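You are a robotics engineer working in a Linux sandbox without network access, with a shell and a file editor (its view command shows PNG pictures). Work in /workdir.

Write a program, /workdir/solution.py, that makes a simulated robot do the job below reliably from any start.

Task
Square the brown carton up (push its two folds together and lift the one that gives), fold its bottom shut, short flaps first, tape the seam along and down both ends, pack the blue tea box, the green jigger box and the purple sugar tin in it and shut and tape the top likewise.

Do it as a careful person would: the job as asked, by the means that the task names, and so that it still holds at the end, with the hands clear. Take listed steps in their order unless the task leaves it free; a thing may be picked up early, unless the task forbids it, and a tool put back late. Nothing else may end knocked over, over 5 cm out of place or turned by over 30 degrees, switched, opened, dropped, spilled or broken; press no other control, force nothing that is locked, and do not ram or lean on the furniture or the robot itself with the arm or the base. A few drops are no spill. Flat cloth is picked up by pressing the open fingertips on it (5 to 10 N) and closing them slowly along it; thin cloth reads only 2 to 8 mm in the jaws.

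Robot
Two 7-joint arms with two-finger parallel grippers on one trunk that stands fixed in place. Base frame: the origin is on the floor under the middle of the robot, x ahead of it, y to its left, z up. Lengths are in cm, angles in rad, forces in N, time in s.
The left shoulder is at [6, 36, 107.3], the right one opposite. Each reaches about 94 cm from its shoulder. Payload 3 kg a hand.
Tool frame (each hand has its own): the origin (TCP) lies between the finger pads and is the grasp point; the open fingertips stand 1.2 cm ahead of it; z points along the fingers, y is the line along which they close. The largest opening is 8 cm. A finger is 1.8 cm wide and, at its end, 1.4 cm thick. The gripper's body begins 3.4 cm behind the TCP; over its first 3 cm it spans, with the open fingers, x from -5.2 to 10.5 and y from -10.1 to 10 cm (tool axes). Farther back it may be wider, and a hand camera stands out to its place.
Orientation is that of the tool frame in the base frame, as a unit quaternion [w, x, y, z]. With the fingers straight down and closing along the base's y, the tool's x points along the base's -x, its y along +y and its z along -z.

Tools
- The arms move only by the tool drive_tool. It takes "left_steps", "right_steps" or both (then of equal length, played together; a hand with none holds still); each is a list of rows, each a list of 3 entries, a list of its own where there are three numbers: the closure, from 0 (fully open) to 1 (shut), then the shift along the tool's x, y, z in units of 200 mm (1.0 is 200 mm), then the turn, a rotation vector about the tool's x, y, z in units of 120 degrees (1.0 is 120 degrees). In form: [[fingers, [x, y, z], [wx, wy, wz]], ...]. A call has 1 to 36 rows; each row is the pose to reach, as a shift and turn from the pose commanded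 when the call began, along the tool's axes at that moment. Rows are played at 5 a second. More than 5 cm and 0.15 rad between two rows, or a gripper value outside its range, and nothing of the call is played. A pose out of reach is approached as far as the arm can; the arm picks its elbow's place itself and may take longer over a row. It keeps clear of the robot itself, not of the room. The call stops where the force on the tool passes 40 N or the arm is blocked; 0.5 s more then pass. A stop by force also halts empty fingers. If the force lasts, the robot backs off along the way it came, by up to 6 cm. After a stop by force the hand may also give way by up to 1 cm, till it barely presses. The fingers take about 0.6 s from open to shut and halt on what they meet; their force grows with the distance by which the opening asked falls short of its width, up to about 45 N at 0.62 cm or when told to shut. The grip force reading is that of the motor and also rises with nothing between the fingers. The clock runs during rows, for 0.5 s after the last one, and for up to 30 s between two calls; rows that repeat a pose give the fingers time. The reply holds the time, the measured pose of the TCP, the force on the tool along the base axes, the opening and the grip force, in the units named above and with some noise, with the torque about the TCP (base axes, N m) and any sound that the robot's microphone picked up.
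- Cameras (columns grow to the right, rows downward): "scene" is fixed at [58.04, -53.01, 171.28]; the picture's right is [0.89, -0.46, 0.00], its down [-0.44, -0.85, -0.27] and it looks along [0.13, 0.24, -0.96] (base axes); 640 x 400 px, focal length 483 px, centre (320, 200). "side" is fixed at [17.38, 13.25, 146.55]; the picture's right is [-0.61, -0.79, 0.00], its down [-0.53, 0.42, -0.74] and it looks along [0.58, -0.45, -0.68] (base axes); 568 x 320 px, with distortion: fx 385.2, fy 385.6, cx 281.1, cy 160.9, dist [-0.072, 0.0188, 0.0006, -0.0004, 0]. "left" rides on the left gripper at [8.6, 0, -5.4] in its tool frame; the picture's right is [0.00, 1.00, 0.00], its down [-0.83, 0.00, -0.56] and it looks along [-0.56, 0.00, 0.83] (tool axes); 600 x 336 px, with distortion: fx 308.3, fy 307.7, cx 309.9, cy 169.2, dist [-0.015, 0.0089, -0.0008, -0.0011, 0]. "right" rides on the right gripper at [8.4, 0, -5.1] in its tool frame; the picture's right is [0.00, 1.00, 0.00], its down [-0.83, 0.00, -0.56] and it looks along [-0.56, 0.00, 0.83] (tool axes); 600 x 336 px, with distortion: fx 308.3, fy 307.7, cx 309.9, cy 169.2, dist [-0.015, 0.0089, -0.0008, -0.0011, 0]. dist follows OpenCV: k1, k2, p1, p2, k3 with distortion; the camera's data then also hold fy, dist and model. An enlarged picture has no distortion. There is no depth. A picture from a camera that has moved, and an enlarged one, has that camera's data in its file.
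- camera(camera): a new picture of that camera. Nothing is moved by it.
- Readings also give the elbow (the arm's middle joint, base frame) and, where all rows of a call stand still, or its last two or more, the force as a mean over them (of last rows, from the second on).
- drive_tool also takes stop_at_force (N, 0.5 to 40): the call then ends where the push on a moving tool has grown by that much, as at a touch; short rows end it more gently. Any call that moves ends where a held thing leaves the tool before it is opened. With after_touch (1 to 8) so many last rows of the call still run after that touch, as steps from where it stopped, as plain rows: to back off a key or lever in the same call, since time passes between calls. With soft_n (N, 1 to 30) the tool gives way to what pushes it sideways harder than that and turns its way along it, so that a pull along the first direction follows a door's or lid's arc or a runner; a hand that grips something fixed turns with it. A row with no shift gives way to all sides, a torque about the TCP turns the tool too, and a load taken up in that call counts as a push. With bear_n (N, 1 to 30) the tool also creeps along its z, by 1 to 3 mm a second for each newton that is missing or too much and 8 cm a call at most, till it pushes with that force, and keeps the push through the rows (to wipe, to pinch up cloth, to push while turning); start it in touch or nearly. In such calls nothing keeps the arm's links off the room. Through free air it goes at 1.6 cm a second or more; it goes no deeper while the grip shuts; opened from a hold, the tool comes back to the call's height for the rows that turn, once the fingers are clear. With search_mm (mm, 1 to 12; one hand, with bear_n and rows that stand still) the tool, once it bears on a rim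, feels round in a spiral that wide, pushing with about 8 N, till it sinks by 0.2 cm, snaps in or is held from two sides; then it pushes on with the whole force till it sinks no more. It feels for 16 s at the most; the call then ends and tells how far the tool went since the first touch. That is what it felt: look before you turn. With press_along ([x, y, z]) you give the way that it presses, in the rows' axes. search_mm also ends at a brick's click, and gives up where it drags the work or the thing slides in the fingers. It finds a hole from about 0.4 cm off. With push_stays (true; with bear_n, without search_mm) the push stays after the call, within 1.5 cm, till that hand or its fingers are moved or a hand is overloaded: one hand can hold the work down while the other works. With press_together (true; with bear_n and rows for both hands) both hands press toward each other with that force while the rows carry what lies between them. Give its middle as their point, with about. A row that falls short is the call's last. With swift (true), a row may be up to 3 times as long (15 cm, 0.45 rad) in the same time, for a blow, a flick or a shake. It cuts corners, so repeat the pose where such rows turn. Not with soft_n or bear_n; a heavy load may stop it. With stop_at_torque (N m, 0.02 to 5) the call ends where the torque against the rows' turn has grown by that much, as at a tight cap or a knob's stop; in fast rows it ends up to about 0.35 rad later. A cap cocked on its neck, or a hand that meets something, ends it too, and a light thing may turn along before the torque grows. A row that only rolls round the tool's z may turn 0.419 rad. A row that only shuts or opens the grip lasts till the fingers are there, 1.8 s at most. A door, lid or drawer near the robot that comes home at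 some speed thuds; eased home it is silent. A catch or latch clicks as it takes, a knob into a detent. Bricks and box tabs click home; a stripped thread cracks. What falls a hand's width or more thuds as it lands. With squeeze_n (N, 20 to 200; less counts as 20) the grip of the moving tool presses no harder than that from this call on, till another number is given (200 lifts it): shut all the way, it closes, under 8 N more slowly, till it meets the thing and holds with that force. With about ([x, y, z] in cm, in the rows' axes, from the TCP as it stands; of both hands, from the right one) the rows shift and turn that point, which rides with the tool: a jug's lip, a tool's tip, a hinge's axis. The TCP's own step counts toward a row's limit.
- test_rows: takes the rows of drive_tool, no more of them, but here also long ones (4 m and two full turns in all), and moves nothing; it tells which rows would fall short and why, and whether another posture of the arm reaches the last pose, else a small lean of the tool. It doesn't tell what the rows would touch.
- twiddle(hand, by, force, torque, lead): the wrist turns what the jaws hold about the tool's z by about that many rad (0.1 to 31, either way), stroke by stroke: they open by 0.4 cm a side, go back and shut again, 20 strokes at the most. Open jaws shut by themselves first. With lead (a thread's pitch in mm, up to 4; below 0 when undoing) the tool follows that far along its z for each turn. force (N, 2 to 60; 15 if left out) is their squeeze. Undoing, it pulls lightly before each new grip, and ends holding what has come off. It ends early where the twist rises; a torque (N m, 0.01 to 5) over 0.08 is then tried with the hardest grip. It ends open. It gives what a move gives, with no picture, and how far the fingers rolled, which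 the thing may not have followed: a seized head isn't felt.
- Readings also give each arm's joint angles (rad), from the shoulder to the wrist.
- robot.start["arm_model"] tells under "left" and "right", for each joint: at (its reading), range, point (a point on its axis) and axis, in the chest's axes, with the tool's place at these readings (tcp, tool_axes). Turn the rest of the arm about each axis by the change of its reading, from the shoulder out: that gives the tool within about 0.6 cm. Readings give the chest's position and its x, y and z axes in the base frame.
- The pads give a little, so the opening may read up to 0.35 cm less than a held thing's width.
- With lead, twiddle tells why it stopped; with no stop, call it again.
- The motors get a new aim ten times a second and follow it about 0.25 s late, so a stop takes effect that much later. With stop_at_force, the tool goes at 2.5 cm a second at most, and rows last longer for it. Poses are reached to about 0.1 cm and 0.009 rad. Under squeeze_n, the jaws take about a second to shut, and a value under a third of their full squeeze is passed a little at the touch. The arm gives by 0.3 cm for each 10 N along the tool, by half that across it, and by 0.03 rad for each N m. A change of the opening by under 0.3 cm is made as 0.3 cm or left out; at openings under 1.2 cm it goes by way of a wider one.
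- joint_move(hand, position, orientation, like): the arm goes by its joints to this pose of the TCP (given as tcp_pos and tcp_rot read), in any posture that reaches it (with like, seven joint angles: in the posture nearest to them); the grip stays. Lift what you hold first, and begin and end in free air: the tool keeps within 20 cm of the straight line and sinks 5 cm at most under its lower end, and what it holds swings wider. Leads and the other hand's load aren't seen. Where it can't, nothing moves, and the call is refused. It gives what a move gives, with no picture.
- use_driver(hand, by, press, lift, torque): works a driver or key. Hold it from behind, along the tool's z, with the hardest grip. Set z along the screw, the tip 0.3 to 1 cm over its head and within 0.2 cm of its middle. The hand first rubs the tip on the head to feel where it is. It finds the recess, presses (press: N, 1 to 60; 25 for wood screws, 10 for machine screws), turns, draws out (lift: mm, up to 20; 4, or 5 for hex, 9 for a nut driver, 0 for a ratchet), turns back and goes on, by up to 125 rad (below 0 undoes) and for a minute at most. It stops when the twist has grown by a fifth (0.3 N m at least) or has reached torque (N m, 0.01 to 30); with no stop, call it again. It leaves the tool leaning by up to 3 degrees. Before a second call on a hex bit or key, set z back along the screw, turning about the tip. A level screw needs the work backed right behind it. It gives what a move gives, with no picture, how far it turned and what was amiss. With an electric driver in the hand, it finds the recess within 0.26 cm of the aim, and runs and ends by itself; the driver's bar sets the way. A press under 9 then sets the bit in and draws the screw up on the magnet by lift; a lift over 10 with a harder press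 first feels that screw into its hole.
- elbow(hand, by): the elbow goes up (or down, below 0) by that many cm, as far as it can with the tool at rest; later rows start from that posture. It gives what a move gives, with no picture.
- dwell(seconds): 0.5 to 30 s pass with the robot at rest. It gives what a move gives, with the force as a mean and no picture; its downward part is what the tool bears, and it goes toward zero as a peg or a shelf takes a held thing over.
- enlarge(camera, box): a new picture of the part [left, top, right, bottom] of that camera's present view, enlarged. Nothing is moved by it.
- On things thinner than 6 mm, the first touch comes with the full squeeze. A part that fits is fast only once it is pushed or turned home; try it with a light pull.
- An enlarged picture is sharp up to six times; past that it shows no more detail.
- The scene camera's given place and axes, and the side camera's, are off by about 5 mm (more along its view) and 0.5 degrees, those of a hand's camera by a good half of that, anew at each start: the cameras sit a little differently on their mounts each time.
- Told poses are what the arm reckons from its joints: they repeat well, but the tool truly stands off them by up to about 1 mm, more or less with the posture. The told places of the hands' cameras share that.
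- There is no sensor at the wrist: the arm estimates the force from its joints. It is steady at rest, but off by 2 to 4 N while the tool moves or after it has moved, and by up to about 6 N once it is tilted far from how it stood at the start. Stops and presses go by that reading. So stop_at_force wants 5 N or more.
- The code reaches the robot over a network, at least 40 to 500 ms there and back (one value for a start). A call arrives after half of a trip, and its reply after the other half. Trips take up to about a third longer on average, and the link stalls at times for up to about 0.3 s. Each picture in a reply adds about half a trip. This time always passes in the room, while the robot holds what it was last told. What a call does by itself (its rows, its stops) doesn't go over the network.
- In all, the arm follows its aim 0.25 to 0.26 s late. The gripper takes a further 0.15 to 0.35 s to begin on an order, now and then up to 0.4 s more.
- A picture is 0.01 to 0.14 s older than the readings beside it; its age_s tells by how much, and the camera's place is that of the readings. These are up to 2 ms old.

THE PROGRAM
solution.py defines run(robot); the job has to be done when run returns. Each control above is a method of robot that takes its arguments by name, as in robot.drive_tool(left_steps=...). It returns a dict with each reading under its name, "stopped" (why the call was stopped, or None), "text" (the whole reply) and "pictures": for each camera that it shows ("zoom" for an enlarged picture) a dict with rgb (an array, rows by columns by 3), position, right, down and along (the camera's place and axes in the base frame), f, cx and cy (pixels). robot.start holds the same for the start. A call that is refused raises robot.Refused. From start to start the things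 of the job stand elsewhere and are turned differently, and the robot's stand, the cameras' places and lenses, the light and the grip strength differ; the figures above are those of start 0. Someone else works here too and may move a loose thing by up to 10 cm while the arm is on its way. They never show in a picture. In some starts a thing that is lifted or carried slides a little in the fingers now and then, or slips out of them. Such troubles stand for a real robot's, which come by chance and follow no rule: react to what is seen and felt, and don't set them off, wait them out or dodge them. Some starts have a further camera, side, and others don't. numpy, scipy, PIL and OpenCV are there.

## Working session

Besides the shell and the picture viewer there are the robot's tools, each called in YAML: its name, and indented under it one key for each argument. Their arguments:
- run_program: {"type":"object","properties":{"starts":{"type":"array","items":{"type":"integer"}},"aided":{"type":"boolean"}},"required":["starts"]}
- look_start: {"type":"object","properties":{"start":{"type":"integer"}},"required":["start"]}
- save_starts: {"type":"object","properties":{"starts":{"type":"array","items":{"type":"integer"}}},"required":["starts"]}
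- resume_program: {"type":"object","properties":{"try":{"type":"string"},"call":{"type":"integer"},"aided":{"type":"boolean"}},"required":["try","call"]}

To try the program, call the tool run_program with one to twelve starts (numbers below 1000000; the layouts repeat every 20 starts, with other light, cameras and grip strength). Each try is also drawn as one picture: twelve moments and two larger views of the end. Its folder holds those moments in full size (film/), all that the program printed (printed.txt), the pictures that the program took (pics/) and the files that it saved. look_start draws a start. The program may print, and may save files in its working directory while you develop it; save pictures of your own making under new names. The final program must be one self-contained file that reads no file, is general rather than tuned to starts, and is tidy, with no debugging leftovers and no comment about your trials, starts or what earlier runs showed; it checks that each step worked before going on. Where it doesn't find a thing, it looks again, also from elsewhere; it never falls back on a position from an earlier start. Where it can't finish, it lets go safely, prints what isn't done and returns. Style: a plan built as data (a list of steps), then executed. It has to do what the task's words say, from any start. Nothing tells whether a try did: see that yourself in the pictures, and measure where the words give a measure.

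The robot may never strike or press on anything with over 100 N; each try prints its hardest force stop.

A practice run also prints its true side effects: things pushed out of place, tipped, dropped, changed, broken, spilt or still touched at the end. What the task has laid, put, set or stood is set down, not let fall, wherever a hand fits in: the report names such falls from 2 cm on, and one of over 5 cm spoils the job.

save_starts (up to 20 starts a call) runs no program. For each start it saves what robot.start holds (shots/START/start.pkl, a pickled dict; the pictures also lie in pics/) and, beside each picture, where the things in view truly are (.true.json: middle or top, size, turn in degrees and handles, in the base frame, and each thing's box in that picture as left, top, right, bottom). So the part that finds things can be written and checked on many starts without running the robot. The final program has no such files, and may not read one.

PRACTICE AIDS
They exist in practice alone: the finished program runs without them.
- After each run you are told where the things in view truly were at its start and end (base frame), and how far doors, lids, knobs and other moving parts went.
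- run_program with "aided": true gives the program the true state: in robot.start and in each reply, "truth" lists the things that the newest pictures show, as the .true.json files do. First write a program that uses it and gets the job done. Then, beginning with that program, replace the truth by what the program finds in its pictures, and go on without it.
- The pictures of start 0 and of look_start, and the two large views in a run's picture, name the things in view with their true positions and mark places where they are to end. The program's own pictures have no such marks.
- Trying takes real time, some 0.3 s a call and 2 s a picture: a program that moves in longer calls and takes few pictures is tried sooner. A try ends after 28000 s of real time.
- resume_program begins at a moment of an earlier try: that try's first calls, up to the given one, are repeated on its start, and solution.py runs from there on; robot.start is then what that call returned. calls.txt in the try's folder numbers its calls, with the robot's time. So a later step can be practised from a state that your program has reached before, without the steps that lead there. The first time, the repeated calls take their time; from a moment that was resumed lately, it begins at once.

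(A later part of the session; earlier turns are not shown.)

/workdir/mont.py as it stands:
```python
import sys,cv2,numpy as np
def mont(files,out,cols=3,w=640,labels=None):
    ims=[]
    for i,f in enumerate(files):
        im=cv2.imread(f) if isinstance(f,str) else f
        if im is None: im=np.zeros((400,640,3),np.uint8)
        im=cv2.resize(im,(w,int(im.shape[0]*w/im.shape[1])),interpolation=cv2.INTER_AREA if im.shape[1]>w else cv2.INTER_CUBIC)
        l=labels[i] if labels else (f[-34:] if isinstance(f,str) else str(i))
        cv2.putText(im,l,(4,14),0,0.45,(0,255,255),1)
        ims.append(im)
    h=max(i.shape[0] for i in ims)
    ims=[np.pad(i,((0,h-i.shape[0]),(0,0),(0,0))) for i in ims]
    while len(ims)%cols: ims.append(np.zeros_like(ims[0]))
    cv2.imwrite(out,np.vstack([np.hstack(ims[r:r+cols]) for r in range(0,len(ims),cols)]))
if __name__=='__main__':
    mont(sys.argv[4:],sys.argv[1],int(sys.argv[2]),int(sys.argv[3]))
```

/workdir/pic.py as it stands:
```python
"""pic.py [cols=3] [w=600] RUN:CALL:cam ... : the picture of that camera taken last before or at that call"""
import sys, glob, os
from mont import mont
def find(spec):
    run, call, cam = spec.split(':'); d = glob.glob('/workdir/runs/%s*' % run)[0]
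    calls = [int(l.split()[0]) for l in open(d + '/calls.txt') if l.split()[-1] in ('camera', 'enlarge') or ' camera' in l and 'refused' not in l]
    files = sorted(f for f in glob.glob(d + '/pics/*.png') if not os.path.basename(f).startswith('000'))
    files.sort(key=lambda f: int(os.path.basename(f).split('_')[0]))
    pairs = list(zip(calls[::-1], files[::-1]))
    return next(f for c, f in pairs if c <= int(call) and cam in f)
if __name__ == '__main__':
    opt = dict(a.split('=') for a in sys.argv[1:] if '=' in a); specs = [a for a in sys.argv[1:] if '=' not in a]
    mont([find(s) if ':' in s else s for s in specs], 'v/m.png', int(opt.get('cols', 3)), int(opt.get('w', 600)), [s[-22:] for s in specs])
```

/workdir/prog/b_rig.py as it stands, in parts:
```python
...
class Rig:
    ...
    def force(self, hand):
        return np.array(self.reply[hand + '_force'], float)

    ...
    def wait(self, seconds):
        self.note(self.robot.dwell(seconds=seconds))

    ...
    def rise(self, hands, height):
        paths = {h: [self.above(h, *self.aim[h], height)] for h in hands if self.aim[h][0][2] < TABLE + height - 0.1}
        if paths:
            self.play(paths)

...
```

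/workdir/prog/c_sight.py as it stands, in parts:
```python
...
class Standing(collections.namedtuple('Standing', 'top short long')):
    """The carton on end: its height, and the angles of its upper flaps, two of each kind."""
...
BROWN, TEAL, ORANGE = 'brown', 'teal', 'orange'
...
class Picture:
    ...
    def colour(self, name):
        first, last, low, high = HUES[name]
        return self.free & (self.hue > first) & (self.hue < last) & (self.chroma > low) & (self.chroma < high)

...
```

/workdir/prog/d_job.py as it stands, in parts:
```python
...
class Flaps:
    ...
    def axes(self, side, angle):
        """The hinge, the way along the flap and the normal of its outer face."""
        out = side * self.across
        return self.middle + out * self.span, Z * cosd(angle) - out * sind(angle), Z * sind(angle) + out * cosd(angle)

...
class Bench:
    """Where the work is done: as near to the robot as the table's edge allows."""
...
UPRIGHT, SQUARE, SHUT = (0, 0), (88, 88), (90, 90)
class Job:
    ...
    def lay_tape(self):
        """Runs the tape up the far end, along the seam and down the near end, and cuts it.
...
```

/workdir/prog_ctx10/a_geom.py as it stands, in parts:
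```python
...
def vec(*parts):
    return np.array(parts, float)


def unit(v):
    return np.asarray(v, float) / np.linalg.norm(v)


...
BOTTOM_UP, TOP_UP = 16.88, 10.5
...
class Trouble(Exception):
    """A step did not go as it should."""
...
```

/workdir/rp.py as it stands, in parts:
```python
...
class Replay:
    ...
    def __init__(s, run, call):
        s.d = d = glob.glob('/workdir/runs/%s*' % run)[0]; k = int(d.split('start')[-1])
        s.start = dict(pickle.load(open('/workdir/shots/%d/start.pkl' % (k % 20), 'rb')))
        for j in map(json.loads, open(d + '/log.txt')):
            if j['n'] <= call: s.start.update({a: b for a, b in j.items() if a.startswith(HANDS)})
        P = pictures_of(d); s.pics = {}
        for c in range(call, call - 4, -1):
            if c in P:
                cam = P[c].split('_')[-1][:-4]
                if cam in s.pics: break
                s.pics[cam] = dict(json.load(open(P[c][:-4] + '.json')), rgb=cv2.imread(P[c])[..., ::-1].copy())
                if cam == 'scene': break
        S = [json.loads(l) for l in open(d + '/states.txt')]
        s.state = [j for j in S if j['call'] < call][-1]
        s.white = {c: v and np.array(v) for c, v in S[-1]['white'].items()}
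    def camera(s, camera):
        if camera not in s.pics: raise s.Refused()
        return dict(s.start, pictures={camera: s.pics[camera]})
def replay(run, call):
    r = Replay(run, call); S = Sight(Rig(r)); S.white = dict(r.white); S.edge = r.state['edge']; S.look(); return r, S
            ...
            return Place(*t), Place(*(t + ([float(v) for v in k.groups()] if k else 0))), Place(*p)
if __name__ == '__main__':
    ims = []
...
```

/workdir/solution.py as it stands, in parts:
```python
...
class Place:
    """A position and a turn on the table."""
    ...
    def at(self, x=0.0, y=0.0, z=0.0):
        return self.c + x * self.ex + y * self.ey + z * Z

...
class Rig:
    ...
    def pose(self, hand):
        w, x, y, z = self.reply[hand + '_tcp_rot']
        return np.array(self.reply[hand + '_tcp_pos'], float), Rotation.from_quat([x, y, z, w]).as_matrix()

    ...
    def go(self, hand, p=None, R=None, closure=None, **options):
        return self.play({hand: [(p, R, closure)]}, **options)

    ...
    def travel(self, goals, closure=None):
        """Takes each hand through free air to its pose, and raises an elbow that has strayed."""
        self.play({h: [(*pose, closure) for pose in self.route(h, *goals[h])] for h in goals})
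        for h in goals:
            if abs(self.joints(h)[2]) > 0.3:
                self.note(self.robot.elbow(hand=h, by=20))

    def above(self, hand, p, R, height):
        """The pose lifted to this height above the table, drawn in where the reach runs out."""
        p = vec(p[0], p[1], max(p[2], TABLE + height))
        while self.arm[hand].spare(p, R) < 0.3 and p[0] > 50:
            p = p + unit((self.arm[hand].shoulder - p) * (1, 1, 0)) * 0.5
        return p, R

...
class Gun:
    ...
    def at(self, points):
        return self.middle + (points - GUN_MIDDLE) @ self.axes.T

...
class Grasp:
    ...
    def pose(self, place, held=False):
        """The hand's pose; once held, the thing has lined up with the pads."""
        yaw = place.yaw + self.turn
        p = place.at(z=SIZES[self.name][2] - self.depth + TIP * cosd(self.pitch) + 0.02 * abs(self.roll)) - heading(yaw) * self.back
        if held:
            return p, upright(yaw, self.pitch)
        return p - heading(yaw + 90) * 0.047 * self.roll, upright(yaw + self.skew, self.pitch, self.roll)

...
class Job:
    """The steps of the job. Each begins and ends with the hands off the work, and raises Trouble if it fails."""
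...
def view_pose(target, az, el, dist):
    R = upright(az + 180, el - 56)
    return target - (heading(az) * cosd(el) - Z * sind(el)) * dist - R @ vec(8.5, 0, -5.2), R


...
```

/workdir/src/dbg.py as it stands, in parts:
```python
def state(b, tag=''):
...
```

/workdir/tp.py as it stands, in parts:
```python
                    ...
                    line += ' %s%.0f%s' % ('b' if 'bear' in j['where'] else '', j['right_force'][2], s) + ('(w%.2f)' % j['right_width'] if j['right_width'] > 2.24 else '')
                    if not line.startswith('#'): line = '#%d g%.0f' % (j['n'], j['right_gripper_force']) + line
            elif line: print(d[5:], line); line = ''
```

```bash
cd /workdir && cat > tq.py <<'EOF'
import sys, json, numpy as np
d, a, b = sys.argv[1], int(sys.argv[2]), int(sys.argv[3])
for j in map(json.loads, open('runs/%s/log.txt' % d)):
    if a <= j['n'] <= b:
        for h in j['hands']:
            print(j['n'], j['where'][-1][:8], h[0], np.round(j[h + '_tcp_pos'], 1), 'F', np.round(j[h + '_force'], 1), 'T', np.round(j[h + '_torque'], 2), 'w', j[h + '_width'], (j['heard'] or '').replace('rip', 'r').replace(', ', ''), (j['stopped'] or '')[:30])
EOF
python3 tq.py 073_start44 506 529; echo; python3 tq.py 073_start44 613 633 | grep " r "; echo; python3 tq.py 073_start40 290 306 | grep " r "; python3 pic.py 073_start44:505:scene 073_start44:505:left 073_start44:559:left 073_start44:564:right cols=2 w=600
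```

```text
506 travel l [59.5 -6.8 94.6] F [-2.2  0.2 -0.4] T [ 0.08 -0.29  0.18] w 6.36  
507 hold_dow l [59.6 -6.9 92.6] F [-3.1 -0.4  0.1] T [ 0.11 -0.26  0.14] w 6.36  
508 hold_dow l [59.5 -7.  86.6] F [-3.  -0.8  8.3] T [ 0.05 -0.04  0.25] w 4.11  
509 hold_dow l [59.5 -6.9 86.5] F [-7.1  5.7 21.3] T [-0.42  0.22  0.07] w 4.11  
510 roll r [ 80.3 -14.2  98.4] F [ 6.   2.5 -1.6] T [-0.42 -0.34  0.47] w 2.18  
511 roll r [ 75.4 -12.4 105.3] F [ 7.1  3.  -5.5] T [ 0.12 -0.49  0.44] w 2.18 rr 
512 roll r [ 75.5 -12.3 104.3] F [4.8 1.3 4.7] T [-0.11 -0.32  0.22] w 2.18 r 
513 roll r [ 73.3 -11.6 104.2] F [8.7 3.  3.5] T [ 0.16 -0.65  0.48] w 2.18 r 
514 shift l [59.5 -6.8 90.2] F [-0.2  0.2  0.4] T [ 0.01 -0.08  0.06] w 4.03  
515 shift l [66.3 12.  93.3] F [-3.1  0.8 -0.3] T [ 0.02 -0.48 -0.03] w 4.03  
516 roll r [ 53.5  -4.6 101.8] F [7.8 1.5 5.8] T [-0.44 -1.4   0.27] w 2.22 rrr 
517 roll r [ 48.5  -2.8 100.5] F [7.9 2.9 4.3] T [-0.36 -1.06  0.4 ] w 2.22  
518 rise l [66.2 12.  94.6] F [-0.8 -1.4 -1.2] T [ 0.24 -0.14 -0.06] w 4.03  
519 travel l [66.4 -4.  94.5] F [-2.6 -0.9  0.5] T [ 0.14 -0.27  0.02] w 6.44  
520 hold_dow l [66.4 -4.  92.5] F [-1.5 -0.1 -0.6] T [-0.1  -0.2   0.13] w 6.44  
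521 hold_dow l [66.4 -4.  86.2] F [-1.1  0.4 -0.4] T [-0.02 -0.24  0.24] w 4.03  
522 hold_dow l [66.3 -4.  86. ] F [-6.2  0.6 11.4] T [ 0.27 -0.22  0.19] w 4.0  
523 bear l [66.3 -4.  86. ] F [-7.6  1.5 15.1] T [ 0.31 -0.2   0.18] w 4.0  
524 roll r [44.6 -1.4 94.2] F [ 0.7  2.8 -2.2] T [0.09 0.29 0.31] w 2.29 snap 
525 roll r [44.6 -1.4 92.3] F [ 1.   4.9 -1.5] T [0.   0.18 0.13] w 2.29  
526 roll r [38.8  0.6 96. ] F [ 7.7  1.2 -4.5] T [-0.05 -0.44  0.54] w 2.26  
527 shift l [66.3 -4.  91. ] F [-1.4 -0.8 -0.1] T [ 0.09 -0.24  0.2 ] w 4.03  
528 shift l [73.2 14.8 96. ] F [-0.2 -1.8 -0.2] T [ 0.13 -0.23  0.02] w 4.03  
529 roll r [ 54.4  -4.9 108.7] F [ 5.7  2.5 -2.5] T [-0.29 -0.46  0.25] w 2.18  

613 roll r [ 80.5 -14.5  98.5] F [ 5.7  0.8 -2.7] T [-0.15 -0.34  0.34] w 2.18  
614 roll r [ 75.8 -12.2 105.3] F [ 8.1  1.7 -1.4] T [-0.32 -0.38  0.49] w 2.18 rr 
615 roll r [ 75.8 -12.1 104.2] F [4.1 1.4 3.4] T [-0.24 -0.39  0.1 ] w 2.18 r 
616 bear r [ 75.9 -12.1 104.2] F [5.7 1.  7. ] T [-0.19 -0.27  0.31] w 2.18  
617 roll r [ 73.8 -11.2 104.2] F [8.8 0.9 5.3] T [-0.08 -0.5   0.57] w 2.18 r 
620 roll r [ 54.9  -1.8 101.6] F [7.5 1.6 7.1] T [-0.59 -1.34  0.42] w 2.22 rrrrrr 
621 roll r [ 50.3   0.6 100.4] F [9.5 1.5 2.8] T [-0.23 -1.24  0.69] w 2.22 r 
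627 roll r [46.6  2.3 94. ] F [ 0.3  5.3 -2.2] T [0.16 0.43 0.28] w 2.29 rrr 
628 roll r [46.5  2.3 92.1] F [ 1.4  4.9 -0.8] T [0.   0.38 0.25] w 2.33 snapr 
629 roll r [41.1  5.  95.9] F [ 7.2  0.8 -4.8] T [ 0.16 -0.47  0.42] w 2.26 snap 
632 roll r [ 55.9  -2.2 108.6] F [ 6.1  2.6 -2.9] T [-0.2  -0.49  0.23] w 2.18  
633 lay_gun_ r [ 69.  -53.2  98.8] F [ 4.3  2.1 -6.3] T [ 0.12 -0.35  0.34] w 2.18  

290 roll r [ 80.8 -14.2 105.2] F [ 0.7 -1.  -0.4] T [-0.21  0.33  0.05] w 2.2  
291 roll r [ 75.9 -12.4 112.1] F [ 0.3 -0.7 -0.2] T [-0.15  0.34 -0.02] w 2.2  
292 roll r [ 75.9 -12.4 111. ] F [0.6 0.9 5. ] T [-0.31  0.36  0.06] w 2.2 r 
293 bear r [ 75.9 -12.4 111. ] F [0.7 0.9 8.8] T [-0.37  0.35  0.02] w 2.2  
294 roll r [ 73.8 -11.6 111. ] F [ 1.5 -0.8  8.5] T [ 0.08  0.16 -0.02] w 2.2 r 
297 roll r [ 54.   -4.3 108.2] F [ 0.9 -1.3  5.2] T [-0.24 -0.42  0.11] w 2.25 rr 
298 roll r [ 49.1  -2.5 107. ] F [0.2 0.1 4. ] T [-0.26 -0.13 -0.13] w 2.23 snaprr 
304 roll r [ 45.4  -1.2 100.8] F [-3.  -0.4 -1.2] T [-0.04  0.73 -0.04] w 2.38  
305 roll r [45.4 -1.2 98.9] F [-2.1  0.5 -1.8] T [0.02 0.71 0.04] w 2.38  
306 roll r [ 39.5   0.9 102.5] F [-1.4 -1.3 -0.6] T [-0.18  0.54 -0.15] w 2.38 snap 
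```

View /workdir/v/m.png

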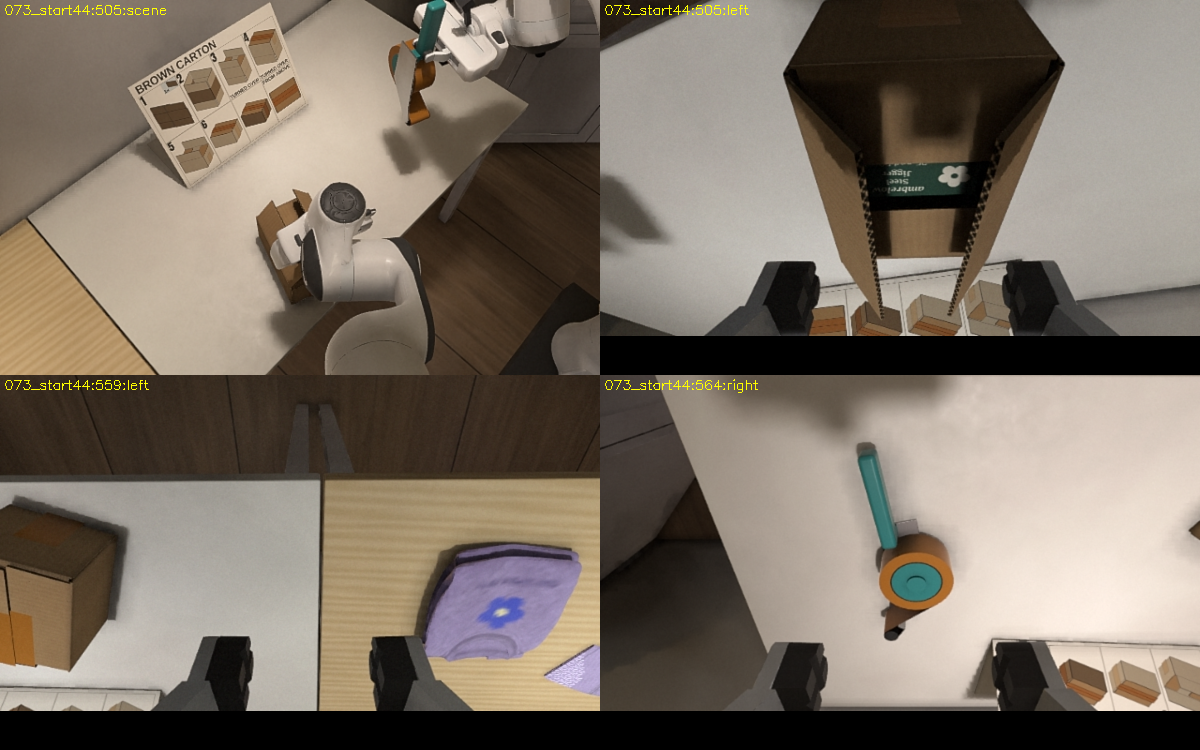

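```bash
cd /workdir && cat > exp.py <<'EOF'
"""exp.py FILE: solution.py = program + z_dev helpers + FILE's run()"""
import sys, subprocess
subprocess.run(['./build'] + sys.argv[2:])
open('solution.py', 'a').write('\n\n' + open(sys.argv[1]).read())
EOF
cat > src/x1.py <<'EOF'
def run(robot):
    job = Job(robot); rig = job.rig
    r = robot.camera(camera='scene')
    for t in r.get('truth') or []:
        if 'carton' in t['name'] or 'gun' in t['name']: print(t['name'], t.get('centre'), t.get('yaw'), t.get('now'))
    robot.camera(camera='right')
    c = Place(66.3, -9, -20); top = 10.5 if rig.pose('right')[0][2] < 105 else 16.88
    p, R = view_pose(c.at(-2, 0, top + 1), c.yaw - 80, 25, 20)
    rig.travel({'left': rig.above('left', p, R, top + 12)}, 0); rig.go('left', p, R)
    r = robot.camera(camera='left')
    for t in r.get('truth') or []:
        if 'carton' in t['name'] or 'gun' in t['name']: print(t['name'], t.get('centre'), t.get('yaw'), t.get('now'))
    robot.enlarge(camera='left', box=[150, 60, 450, 260])
EOF
python3 exp.py src/x1.py
```

```text
(no output)
```

resume_program:
  try: "073_start44"
  call: 516
  aided: true

```text
start 44: the program ran to its end; ended at 853 s after 7 calls; force stops 0; side effects: kit tape gun is still touched; purple sugar tin was let fall 2 cm into its place; picture: runs/074_start44/film.png
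truly, at the start (base frame, cm): blue tea box middle [64.0, 3.1, 76.1], turned -93.0 degrees; brown carton inside top [74.0, -20.6, 80.8], turned -117.0 degrees; green jigger box middle [76.9, 7.6, 76.1], turned -71.0 degrees; purple sugar tin middle [87.8, 2.7, 76.0], turned -83.0 degrees; brown carton back bottom flap middle [64.7, -30.5, 75.0], turned to 0.0 degrees (shut 90.0, open 0.0); brown carton front bottom flap middle [70.5, -18.8, 74.2], turned to 0.0 degrees (shut 90.0, open 0.0); brown carton back wall middle [72.2, -34.2, 75.0], turned to 178.0 degrees (shut 90.0, open 0.0); brown carton left bottom flap middle [72.2, -16.3, 74.8], turned to 0.0 degrees (shut 90.0, open 0.0); brown carton left wall middle [79.4, -19.9, 74.8], turned to 2.0 degrees (shut 90.0, open 0.0); brown carton back top flap middle [79.7, -38.0, 75.0], turned to 0.0 degrees (shut 90.0, open 0.0); brown carton front top flap middle [85.5, -26.3, 74.2], turned to 0.0 degrees (shut 90.0, open 0.0); brown carton left top flap middle [86.5, -23.5, 74.8], turned to 0.0 degrees (shut 90.0, open 0.0); folded lilac t-shirt middle [75.5, 59.9, 77.1], turned -89.0 degrees; folded lilac t-shirt middle [74.6, 60.2, 75.0], turned -91.0 degrees
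truly, at the end (base frame, cm): brown carton middle [64.1, -13.9, 79.2], turned 155.0 degrees; blue tea box middle [66.9, -8.5, 76.4], turned -113.0 degrees; brown carton inside top [67.0, -7.9, 74.8], turned 155.0 degrees; green jigger box middle [66.6, -7.7, 80.6], turned -112.0 degrees; purple sugar tin middle [61.5, -5.8, 76.7], turned -164.0 degrees; teal tape gun middle [57.1, -5.9, 99.9], turned -20.0 degrees; brown carton back top flap middle [67.8, -4.6, 84.3], turned to 89.7 degrees (shut 90.0, open 0.0); brown carton right top flap middle [61.0, -4.9, 83.9], turned to 89.6 degrees (shut 90.0, open 0.0); brown carton front top flap middle [65.5, -10.9, 84.4], turned to 88.6 degrees (shut 90.0, open 0.0); brown carton back wall middle [69.2, -1.6, 79.2], turned to 92.9 degrees (shut 90.0, open 0.0); brown carton left top flap middle [72.4, -10.6, 83.5], turned to 96.3 degrees (shut 90.0, open 0.0); brown carton right wall middle [57.9, -3.6, 79.2], turned to 87.1 degrees (shut 90.0, open 0.0); brown carton back bottom flap middle [67.8, -4.6, 74.2], turned to 90.0 degrees (shut 90.0, open 0.0); brown carton left wall middle [75.4, -11.8, 79.2], turned to 87.1 degrees (shut 90.0, open 0.0); brown carton front bottom flap middle [65.5, -10.9, 74.2], turned to 90.0 degrees (shut 90.0, open 0.0); brown carton left bottom flap middle [72.4, -10.6, 74.5], turned to 89.7 degrees (shut 90.0, open 0.0)
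truly, parts that move: brown carton back bottom flap turns from 90 (shut) to 0 (open) degrees: 0 at the start, 0 to 90.4 on the way, 90 at the end; brown carton front bottom flap turns from 90 (shut) to 0 (open) degrees: 0 at the start, -0.2 to 90.4 on the way, 90 at the end; brown carton back wall turns from 90 (shut) to 0 (open) degrees: 178 at the start, 45 to 178 on the way, 92.9 at the end; brown carton left bottom flap turns from 90 (shut) to 0 (open) degrees: 0 at the start, 0 to 148.7 on the way, 89.7 at the end; brown carton left wall turns from 90 (shut) to 0 (open) degrees: 2 at the start, 2 to 135 on the way, 87.1 at the end; brown carton back top flap turns from 90 (shut) to 0 (open) degrees: 0 at the start, -129.7 to 89.9 on the way, 89.7 at the end; brown carton front top flap turns from 90 (shut) to 0 (open) degrees: 0 at the start, -131.4 to 90.5 on the way, 88.6 at the end; brown carton left top flap turns from 90 (shut) to 0 (open) degrees: 0 at the start, -107.4 to 159 on the way, 96.3 at the end
brown carton inside None 155.0 None
teal tape gun [57.1, -5.9, 99.9] -20.0 None
brown carton back top flap [67.8, -4.6, 84.3] None 89.7
brown carton right top flap [61.0, -4.9, 83.9] None 89.6
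brown carton back wall [69.2, -1.6, 79.2] None 92.9
brown carton front top flap [65.5, -10.9, 84.4] None 88.5
brown carton right wall [57.9, -3.6, 79.2] None 87.1
brown carton back bottom flap [67.8, -4.6, 74.2] None 90.0
brown carton left top flap [72.4, -10.6, 83.5] None 96.4
brown carton left wall [75.4, -11.8, 79.2] None 87.1
brown carton front bottom flap [65.5, -10.9, 74.2] None 90.0
brown carton left bottom flap [72.4, -10.6, 74.5] None 89.7
brown carton [64.1, -13.9, 79.2] 155.0 None
brown carton inside None 155.0 None
teal tape gun [57.1, -5.9, 99.9] -20.0 None
brown carton back top flap [67.8, -4.6, 84.3] None 89.7
brown carton right top flap [61.0, -4.9, 83.9] None 89.6
brown carton front top flap [65.5, -10.9, 84.4] None 88.5
brown carton back wall [69.2, -1.6, 79.2] None 92.9
brown carton left top flap [72.4, -10.6, 83.5] None 96.3
brown carton right wall [57.9, -3.6, 79.2] None 87.1
brown carton back bottom flap [67.8, -4.6, 74.2] None 90.0
brown carton left wall [75.4, -11.8, 79.2] None 87.1
brown carton front bottom flap [65.5, -10.9, 74.2] None 90.0
brown carton left bottom flap [72.4, -10.6, 74.5] None 89.7
```

```bash
cd /workdir; ls runs/074_start44/pics/*.png | tail -5; python3 - <<'EOF'
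import glob, cv2, numpy as np
fs = sorted(glob.glob('/workdir/runs/074_start44/pics/*.png'))[-4:]
ims = [cv2.resize(cv2.imread(f), (640, 400)) for f in fs]
cv2.imwrite('/workdir/v/m.png', np.vstack([np.hstack(ims[:2]), np.hstack(ims[2:])]))
EOF
```

```text
runs/074_start44/pics/571_scene.png
runs/074_start44/pics/572_right.png
runs/074_start44/pics/576_left.png
runs/074_start44/pics/577_zoom.png
```

View /workdir/v/m.png

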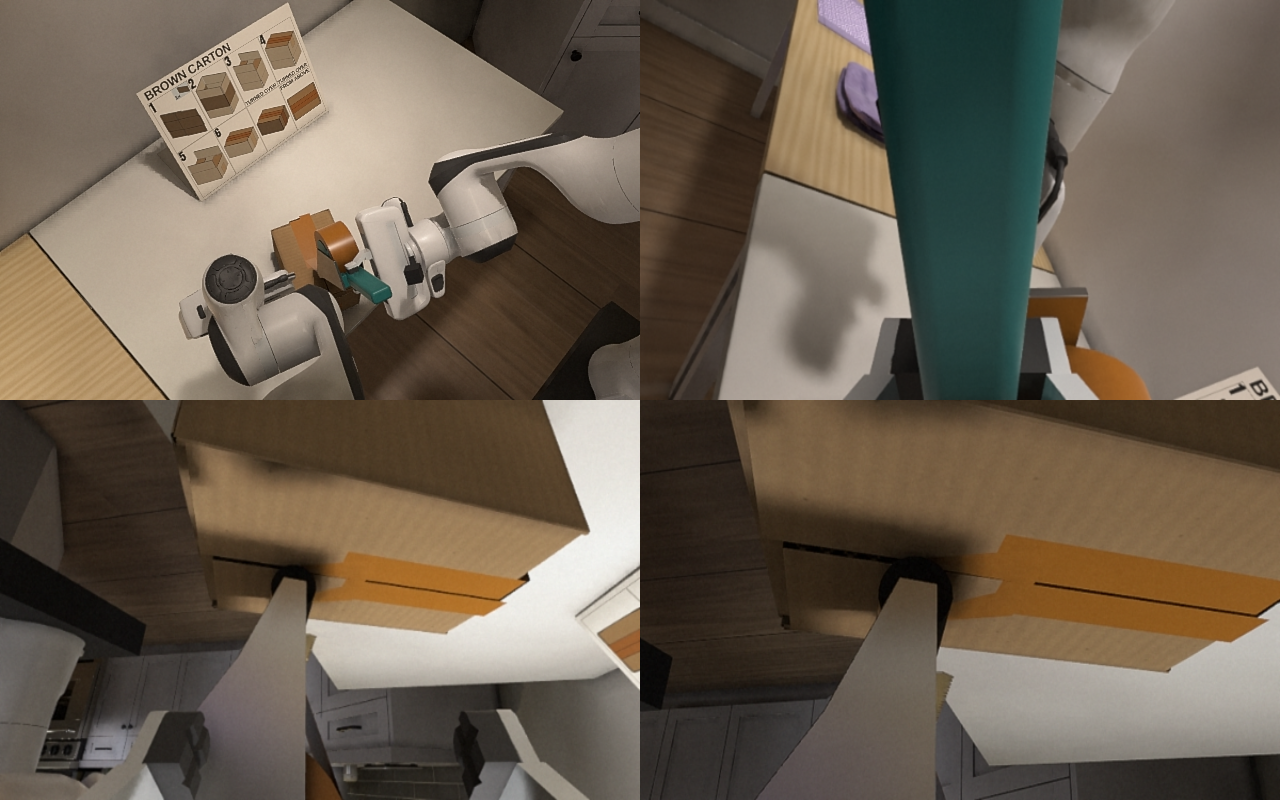

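```bash
cd /workdir
cat > src/x2.py <<'EOF'
def run(robot):
    job = Job(robot); rig = job.rig
    job.carton = Place(66.07, -9.16, -19.5); job.form = Standing(TOP_UP, SQUARE, (39, 39)); job.bench = Bench(52)
    rig.closure['right'] = 1
    job.close_in_on_carton = lambda approach: None
    play = rig.play
    def told(paths, *a, **k):
        r = play(paths, *a, **k)
        T = {t['name']: t for c in ('scene', 'left') for t in robot.camera(camera=c).get('truth') or []}
        i, g = T.get('brown carton inside'), T.get('teal tape gun')
        print(list(paths), np.round(rig.force(list(paths)[0]), 1), i and (i.get('top'), i['yaw']), g and (g['centre'], g['yaw']), [T.get('brown carton %s top flap' % n, {}).get('now') for n in ('front', 'back', 'right')], rig.reply.get('heard'))
        return r
    rig.play = told
    roll = job.roll
    def stop(stations, step=0.5):
        if stations[0][0] == 0:
            for s in [(3, stations[0][1] + .05, 15), stations[0], (-3, stations[0][1] - .08, 32.5)]: roll([s], step)
            raise Trouble('end')
        roll(stations, step)
    job.roll = stop
    try: job.lay_tape()
    except Trouble as e: print(e)
EOF
python3 exp.py src/x2.py; grep -n '"step": 19' runs/073_start44/states.txt | cut -c1-300; python3 - <<'EOF'
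import glob, json
for d in sorted(glob.glob('/workdir/runs/069*') + glob.glob('/workdir/runs/073*')):
    L = [j for j in map(json.loads, open(d + '/log.txt'))]
    out = []
    for a, j, b in zip(L, L[1:], L[2:]):
        if 'hold_down' in j['where'] and 'hold_down' not in b['where'] and j['left_tcp_pos'][1] < -4.6 + (3 if '55' in d else 0) and b['right_tcp_pos'][0] > 70: out.append('%d z%.1f F%s' % (j['n'], j['left_tcp_pos'][2], [round(f) for f in j['left_force']]))
    print(d[-11:], out)
EOF
```

```text
20:{"step": 19, "call": 484, "items": {}, "carton": [66.14147295768538, -9.255332320437269, -19.1496813351198], "gun": [75.72221977146377, -60.468616299606865, 11.75], "home": [75.56066633335043, -60.31238430081241, 10.5], "form": "Standing(top=10.5, short=(88, 88), long=(39, 39))", "tilt": 0, "edge
069_start10 ['222 z92.1 F[-1, 2, 14]', '510 z85.8 F[-2, 3, 14]']
069_start12 ['223 z92.2 F[-3, 1, 15]', '517 z85.8 F[-5, -1, 18]']
069_start13 ['226 z92.2 F[-3, 1, 15]', '506 z85.8 F[-6, 5, 16]']
069_start14 ['227 z92.2 F[-2, 1, 15]', '512 z85.8 F[0, 2, 10]']
069_start16 ['210 z92.3 F[-2, 4, 14]', '503 z85.9 F[-4, 5, 14]']
073_start40 ['289 z92.3 F[1, 0, 12]', '382 z92.3 F[-2, 1, 13]']
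073_start41 []
073_start42 ['229 z92.2 F[-1, 3, 13]', '508 z85.9 F[-3, 3, 14]']
073_start43 ['240 z92.2 F[-5, 2, 16]', '559 z85.8 F[-2, 0, 13]']
073_start44 ['226 z92.2 F[-5, 2, 14]', '509 z86.5 F[-7, 6, 21]', '612 z85.9 F[-5, 2, 15]']
073_start55 ['393 z92.2 F[-1, -2, 16]', '719 z85.8 F[-3, 1, 17]']
```

resume_program:
  try: "073_start44"
  call: 505
  aided: true

```text
start 44: the program ran to its end; ended at 854 s after 42 calls; force stops 0; side effects: kit tape gun is still touched; purple sugar tin was let fall 2 cm into its place; picture: runs/075_start44/film.png
truly, at the start (base frame, cm): blue tea box middle [64.0, 3.1, 76.1], turned -93.0 degrees; brown carton inside top [74.0, -20.6, 80.8], turned -117.0 degrees; green jigger box middle [76.9, 7.6, 76.1], turned -71.0 degrees; purple sugar tin middle [87.8, 2.7, 76.0], turned -83.0 degrees; brown carton back bottom flap middle [64.7, -30.5, 75.0], turned to 0.0 degrees (shut 90.0, open 0.0); brown carton front bottom flap middle [70.5, -18.8, 74.2], turned to 0.0 degrees (shut 90.0, open 0.0); brown carton back wall middle [72.2, -34.2, 75.0], turned to 178.0 degrees (shut 90.0, open 0.0); brown carton left bottom flap middle [72.2, -16.3, 74.8], turned to 0.0 degrees (shut 90.0, open 0.0); brown carton left wall middle [79.4, -19.9, 74.8], turned to 2.0 degrees (shut 90.0, open 0.0); brown carton back top flap middle [79.7, -38.0, 75.0], turned to 0.0 degrees (shut 90.0, open 0.0); brown carton front top flap middle [85.5, -26.3, 74.2], turned to 0.0 degrees (shut 90.0, open 0.0); brown carton left top flap middle [86.5, -23.5, 74.8], turned to 0.0 degrees (shut 90.0, open 0.0); folded lilac t-shirt middle [75.5, 59.9, 77.1], turned -89.0 degrees; folded lilac t-shirt middle [74.6,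 60.2, 75.0], turned -91.0 degrees
truly, at the end (base frame, cm): blue tea box middle [66.9, -8.6, 76.4], turned -113.0 degrees; brown carton inside top [67.0, -7.9, 74.8], turned 155.0 degrees; green jigger box middle [66.6, -7.7, 80.6], turned -113.0 degrees; purple sugar tin middle [61.6, -5.9, 76.7], turned -165.0 degrees; teal tape gun middle [60.0, -6.9, 100.5], turned -19.0 degrees; brown carton back top flap middle [67.8, -4.6, 84.3], turned to 90.0 degrees (shut 90.0, open 0.0); brown carton right top flap middle [61.0, -5.0, 83.9], turned to 89.7 degrees (shut 90.0, open 0.0); brown carton back wall middle [69.2, -1.6, 79.2], turned to 92.9 degrees (shut 90.0, open 0.0); brown carton front top flap middle [65.5, -11.0, 84.4], turned to 87.6 degrees (shut 90.0, open 0.0); brown carton right wall middle [57.9, -3.7, 79.2], turned to 87.1 degrees (shut 90.0, open 0.0); brown carton back bottom flap middle [67.8, -4.6, 74.2], turned to 90.0 degrees (shut 90.0, open 0.0); brown carton left top flap middle [72.4, -10.6, 83.5], turned to 96.4 degrees (shut 90.0, open 0.0); brown carton right bottom flap middle [61.0, -5.0, 74.5], turned to 89.6 degrees (shut 90.0, open 0.0); brown carton left wall middle [75.5, -11.9, 79.2], turned to 87.1 degrees (shut 90.0, open 0.0); brown carton front bottom flap middle [65.5, -11.0, 74.2], turned to 90.0 degrees (shut 90.0, open 0.0); brown carton left bottom flap middle [72.4, -10.6, 74.5], turned to 89.7 degrees (shut 90.0, open 0.0)
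truly, parts that move: brown carton back bottom flap turns from 90 (shut) to 0 (open) degrees: 0 at the start, 0 to 90.4 on the way, 90 at the end; brown carton front bottom flap turns from 90 (shut) to 0 (open) degrees: 0 at the start, -0.2 to 90.4 on the way, 90 at the end; brown carton back wall turns from 90 (shut) to 0 (open) degrees: 178 at the start, 45 to 178 on the way, 92.9 at the end; brown carton left bottom flap turns from 90 (shut) to 0 (open) degrees: 0 at the start, 0 to 148.7 on the way, 89.7 at the end; brown carton left wall turns from 90 (shut) to 0 (open) degrees: 2 at the start, 2 to 135 on the way, 87.1 at the end; brown carton back top flap turns from 90 (shut) to 0 (open) degrees: 0 at the start, -129.7 to 90 on the way, 90 at the end; brown carton front top flap turns from 90 (shut) to 0 (open) degrees: 0 at the start, -131.4 to 90.5 on the way, 87.6 at the end; brown carton left top flap turns from 90 (shut) to 0 (open) degrees: 0 at the start, -107.4 to 159 on the way, 96.4 at the end
['left'] [-3.3  1.4 -1. ] ([66.7, -9.0, 74.8], 160.0) ([69.6, -46.4, 110.7], -112.0) [37.9, 37.5, 88.2] None
['left'] [-3.  -0.5  0. ] ([66.7, -9.0, 74.8], 160.0) ([69.6, -46.4, 110.7], -112.0) [37.9, 37.5, 88.2] None
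['left'] [-4.   0.5 10.1] ([67.0, -7.9, 74.8], 155.0) ([69.6, -46.4, 110.7], -111.0) [71.3, 83.6, 89.5] None
['left'] [-6.2  7.1 22.4] ([67.0, -7.9, 74.8], 155.0) ([69.6, -46.4, 110.7], -110.0) [75.7, 86.3, 89.5] None
['right'] [ 5.8  2.1 -2.3] ([67.0, -7.9, 74.8], 155.0) ([82.2, -14.9, 95.1], -29.0) [77.7, 86.9, 89.6] None
['right'] [ 6.5  1.2 -3.9] ([67.0, -7.9, 74.8], 155.0) ([77.3, -13.2, 101.9], -27.0) [78.6, 87.4, 89.6] rip, rip
['right'] [ 5.3  1.3 -1.4] ([67.0, -7.9, 74.8], 155.0) ([77.2, -13.2, 100.6], -27.0) [85.8, 89.7, 89.6] None
['right'] [5.9 2.  5.4] ([67.0, -7.9, 74.8], 155.0) ([77.3, -13.1, 100.5], -27.0) [86.9, 90.0, 89.7] rip
['right'] [6.7 0.9 3.3] ([67.0, -7.9, 74.8], 155.0) ([75.1, -12.3, 100.5], -25.0) [87.4, 90.0, 89.7] rip
['left'] [-1.4  0.9 -1.5] ([67.0, -7.9, 74.8], 155.0) ([75.1, -12.3, 100.4], -26.0) [87.4, 90.0, 89.7] None
['left'] [-2.7 -0.4 -0.8] ([67.0, -7.9, 74.8], 155.0) ([75.1, -12.3, 100.4], -26.0) [87.4, 90.0, 89.7] None
['right'] [9.  2.4 3.5] ([67.0, -7.9, 74.8], 155.0) ([69.9, -10.4, 100.9], -19.0) [87.6, 90.0, 89.7] rip, rip
['right'] [7.1 2.6 6.2] ([67.0, -7.9, 74.8], 155.0) ([64.6, -8.4, 100.8], -18.0) [87.6, 90.0, 89.7] rip, rip
['right'] [6.5 0.4 6.3] ([67.0, -7.9, 74.8], 155.0) ([60.0, -6.9, 100.5], -19.0) [87.6, 90.0, 89.7] rip
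end
```

```bash
cd /workdir
grep -A4 "^7 tape" runs/073_start42/sight.txt runs/073_start55/sight.txt | grep carton | cut -c1-60; python3 pic.py 073_start40:285:right 073_start40:378:right 073_start44:505:right 073_start44:607:right cols=4 w=320; python3 - <<'EOF'
import sys; sys.argv=['x']
from rp import *
r = Replay('073_start40', 315); im = r.pics['scene']['rgb'][80:200, 170:330, ::-1]
a = cv2.imread('v/m.png'); b = cv2.resize(im, (640, 480), interpolation=cv2.INTER_CUBIC)
r = Replay('073_start40', 410); c = cv2.resize(r.pics['scene']['rgb'][80:200, 170:330, ::-1], (640, 480), interpolation=cv2.INTER_CUBIC)
cv2.imwrite('v/m.png', np.vstack([a[:, :1280], np.hstack([b, c])]))
EOF
```

```text
runs/073_start42/sight.txt-  #224 carton  (66.30, -9.10, -20
runs/073_start42/sight.txt-  #261 carton  (66.20, -9.08, -20
runs/073_start55/sight.txt-  #389 carton  (71.57, -6.17, -21
runs/073_start55/sight.txt-  #426 carton  (71.67, -6.16, -21
```

View /workdir/v/m.png

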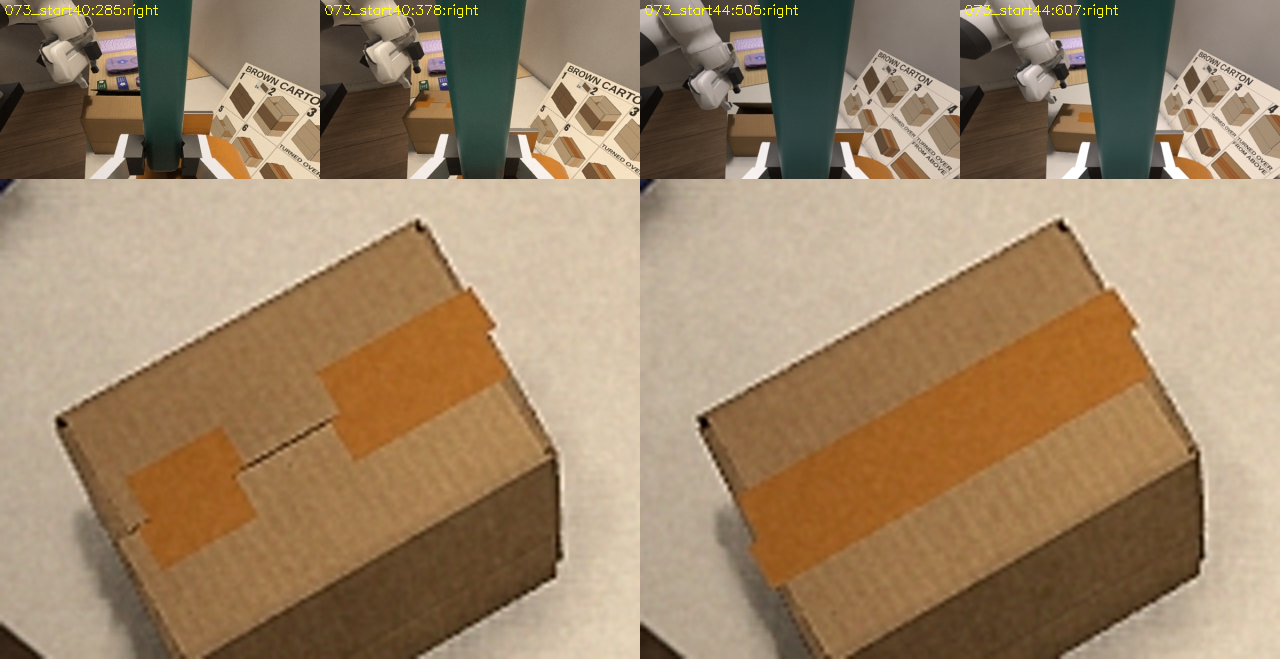

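```bash
cd /workdir && cat > hd.py <<'EOF'
"""hd.py RUNPREFIX...: the handle's line in the right hand's frame at each taping"""
from rp import *
def line(P, p, R):
    teal = (P.hue > 140) & (P.hue < 205) & (P.chroma > .2)
    rows = np.arange(20, 230, 10); W = teal[rows].sum(axis=1)
    depth = P.focal[0] * 2.2 / W
    pts = (P.position + depth[:, None] * (P.axes[2] + ((rows - P.centre[1]) / P.focal[1])[:, None] * P.axes[1]) - p) @ R
    k = np.polyfit(pts[:, 0], pts[:, 2], 1)
    return np.degrees(np.arctan(k[0])), k[1], np.std(pts[:, 2] - np.polyval(k, pts[:, 0])), pts[0, 0], pts[-1, 0], W[0], W[-1]
if __name__ == '__main__':
  for pre in sys.argv[1:]:
    for d in sorted(glob.glob('runs/%s*' % pre)):
        L = [j for j in map(json.loads, open(d + '/log.txt'))]
        for a, j in zip(L, L[1:]):
            if 'lay_tape' in a['where'] and 'approach' in a['where'] and 'hold_down' in j['where']:
                r, S = replay(d[5:], j['n'] - 1); P = S.pictures[-1]
                print(d[5:], j['n'] - 1, 'g%.0f' % j['right_gripper_force'], 'tilt', r.state['tilt'], np.round(line(P, *S.rig.pose('right')), 2))
EOF
python3 hd.py 068 069 073
```

```text
068_start6 216 g37 tilt 0 [-1.99e+00 -4.10e-01  8.00e-02  7.88e+00  3.89e+00  1.56e+02  1.01e+02]
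068_start9 249 g24 tilt 0 [-2.59e+00 -6.30e-01  2.00e-02  7.91e+00  4.10e+00  1.65e+02  1.06e+02]
068_start9 619 g24 tilt 0 [-1.94e+00 -6.90e-01  2.00e-02  7.88e+00  4.04e+00  1.63e+02  1.05e+02]
069_start10 217 g40 tilt 0 [-7.90e-01 -5.90e-01  2.00e-02  7.83e+00  3.89e+00  1.54e+02  1.02e+02]
069_start10 505 g41 tilt 0 [-5.20e-01 -6.70e-01  3.00e-02  7.84e+00  3.90e+00  1.54e+02  1.02e+02]
069_start12 218 g34 tilt 0 [-6.20e-01 -1.48e+00  2.00e-02  7.99e+00  4.87e+00  1.96e+02  1.29e+02]
069_start12 512 g34 tilt 0 [-2.50e-01 -1.63e+00  1.00e-02  8.04e+00  5.04e+00  2.02e+02  1.34e+02]
069_start13 221 g35 tilt 0 [-4.10e-01 -3.80e-01  4.00e-02  7.86e+00  3.80e+00  1.50e+02  9.90e+01]
069_start13 501 g35 tilt 0 [-1.12e+00 -3.10e-01  3.00e-02  7.84e+00  3.77e+00  1.52e+02  9.90e+01]
069_start14 221 g45 tilt 0 [-5.60e-01 -1.11e+00  7.00e-02  7.95e+00  4.48e+00  1.77e+02  1.16e+02]
069_start14 508 g45 tilt 0 [-3.50e-01 -1.02e+00  2.00e-02  7.94e+00  4.38e+00  1.72e+02  1.13e+02]
069_start16 206 g33 tilt 0 [-1.72e+00 -9.70e-01  2.00e-02  7.96e+00  4.42e+00  1.75e+02  1.14e+02]
069_start16 499 g33 tilt 0 [-6.00e-01 -1.06e+00  2.00e-02  7.93e+00  4.36e+00  1.73e+02  1.13e+02]
073_start40 285 g21 tilt 0 [9.80e-01 1.29e+00 7.00e-02 7.53e+00 1.95e+00 1.09e+02 7.20e+01]
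073_start40 378 g21 tilt 0 [-2.33e+00 -5.90e-01  5.00e-02  7.90e+00  4.09e+00  1.64e+02  1.06e+02]
073_start42 224 g39 tilt 0 [-5.20e+00 -1.20e+00  3.00e-02  8.04e+00  4.83e+00  2.08e+02  1.27e+02]
073_start42 504 g39 tilt -4 [-5.15e+00 -1.17e+00  2.00e-02  8.01e+00  4.78e+00  2.05e+02  1.26e+02]
073_start43 235 g39 tilt 0 [-1.22e+00 -9.30e-01  2.00e-02  7.98e+00  4.47e+00  1.76e+02  1.15e+02]
073_start43 554 g39 tilt 0 [-8.20e-01 -9.90e-01  2.00e-02  7.92e+00  4.42e+00  1.76e+02  1.15e+02]
073_start44 222 g32 tilt 0 [-2.40e-01 -1.26e+00  4.00e-02  7.95e+00  4.48e+00  1.76e+02  1.16e+02]
073_start44 505 g32 tilt 0 [-1.40e-01 -1.28e+00  2.00e-02  7.91e+00  4.44e+00  1.76e+02  1.16e+02]
073_start44 607 g32 tilt 0 [-8.90e-01 -1.23e+00  2.00e-02  7.95e+00  4.51e+00  1.78e+02  1.17e+02]
073_start55 389 g31 tilt 0 [-8.82e+00 -1.17e+00  1.00e-02  8.07e+00  5.17e+00  2.46e+02  1.42e+02]
073_start55 714 g31 tilt -8 [-9.04e+00 -1.16e+00  1.00e-02  8.14e+00  5.31e+00  2.50e+02  1.45e+02]
```

```bash
cd /workdir
python3 - <<'EOF'
import sys; sys.argv=['x']
from rp import *
ims=[]
for pre in ('068_start9','069_start1[026]','073_start4[04]','073_start55'):
    for d in sorted(glob.glob('runs/%s*' % pre)):
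        L = [j for j in map(json.loads, open(d + '/log.txt'))]
        for a, j in zip(L, L[1:]):
            if 'lay_tape' in a['where'] and 'approach' in a['where'] and 'hold_down' in j['where']:
                r, S = replay(d[5:], j['n'] - 1); P = S.pictures[-1]
                m = (P.hue > 278) & (P.hue < 312) & (P.chroma > .62)
                im = r.pics['right']['rgb'][..., ::-1].copy()
                cv2.drawContours(im, cv2.findContours(m.astype(np.uint8), cv2.RETR_LIST, cv2.CHAIN_APPROX_NONE)[0], -1, (255,0,255), 1)
                im[~P.free] //= 2
                ims.append(im[170:, 300:560]); print(d[5:], j['n']-1, P.colour(ORANGE)[200:, 340:520].sum())
mont(ims[:15], 'v/m.png', 5, 260, ['']*15)
EOF
```

```text
068_start9 249 254
068_start9 619 283
069_start10 217 165
069_start10 505 165
069_start12 218 766
069_start12 512 729
069_start16 206 626
069_start16 499 601
073_start40 285 1145
073_start40 378 188
073_start44 222 636
073_start44 505 702
073_start44 607 693
073_start55 389 555
073_start55 714 661
```

View /workdir/v/m.png

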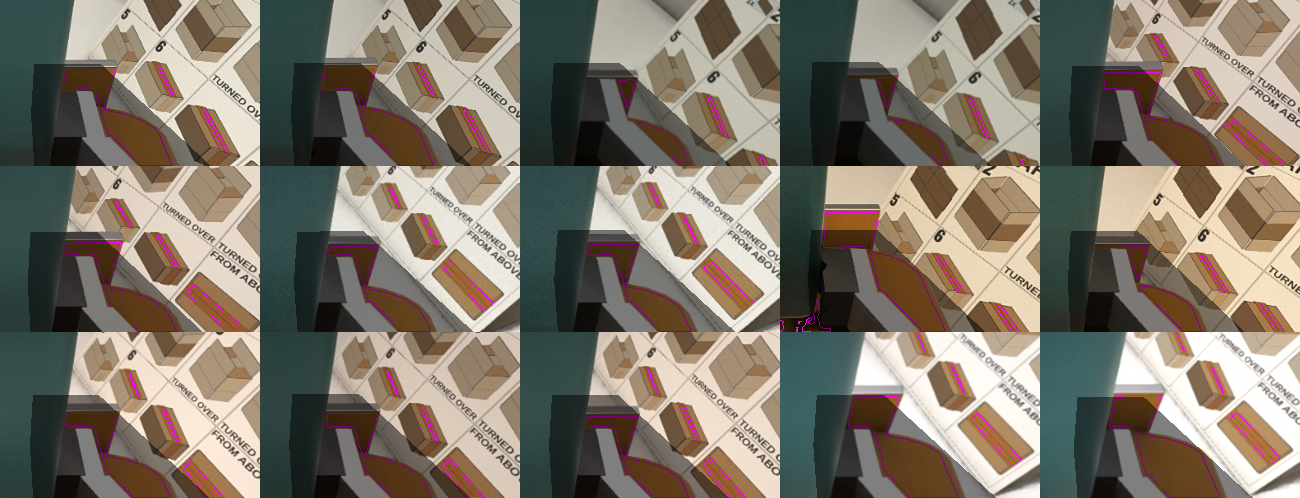

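```bash
cd /workdir && cat > src/x3.py <<'EOF'
def run(robot):
    job = Job(robot); rig = job.rig
    rig.closure['right'] = 1
    p = rig.aim['right'][0]; over = unit(vec(63.7 - 73.5, -47.8 + 50.3, 0))
    for k in (2.5, 4, 5.5, 7, 8.5, 10):
        rig.go('right', p + over * k + Z * np.interp(k, (2.5, 6), (0, 1)), step=0.7)
        T = {t['name']: t for t in robot.camera(camera='side').get('truth') or []}
        g = T.get('teal tape gun'); print(k, np.round(rig.force('right'), 1), g and (g['centre'], g['yaw']), rig.reply.get('heard'))
    rig.rise(['right'], 30)
    for i in range(2):
        T = {t['name']: t for t in robot.camera(camera='side').get('truth') or []}
        g = T.get('teal tape gun'); print(g and (g['centre'], g['yaw']), rig.reply.get('heard')); rig.wait(2)
EOF
python3 exp.py src/x3.py
```

```text
(no output)
```

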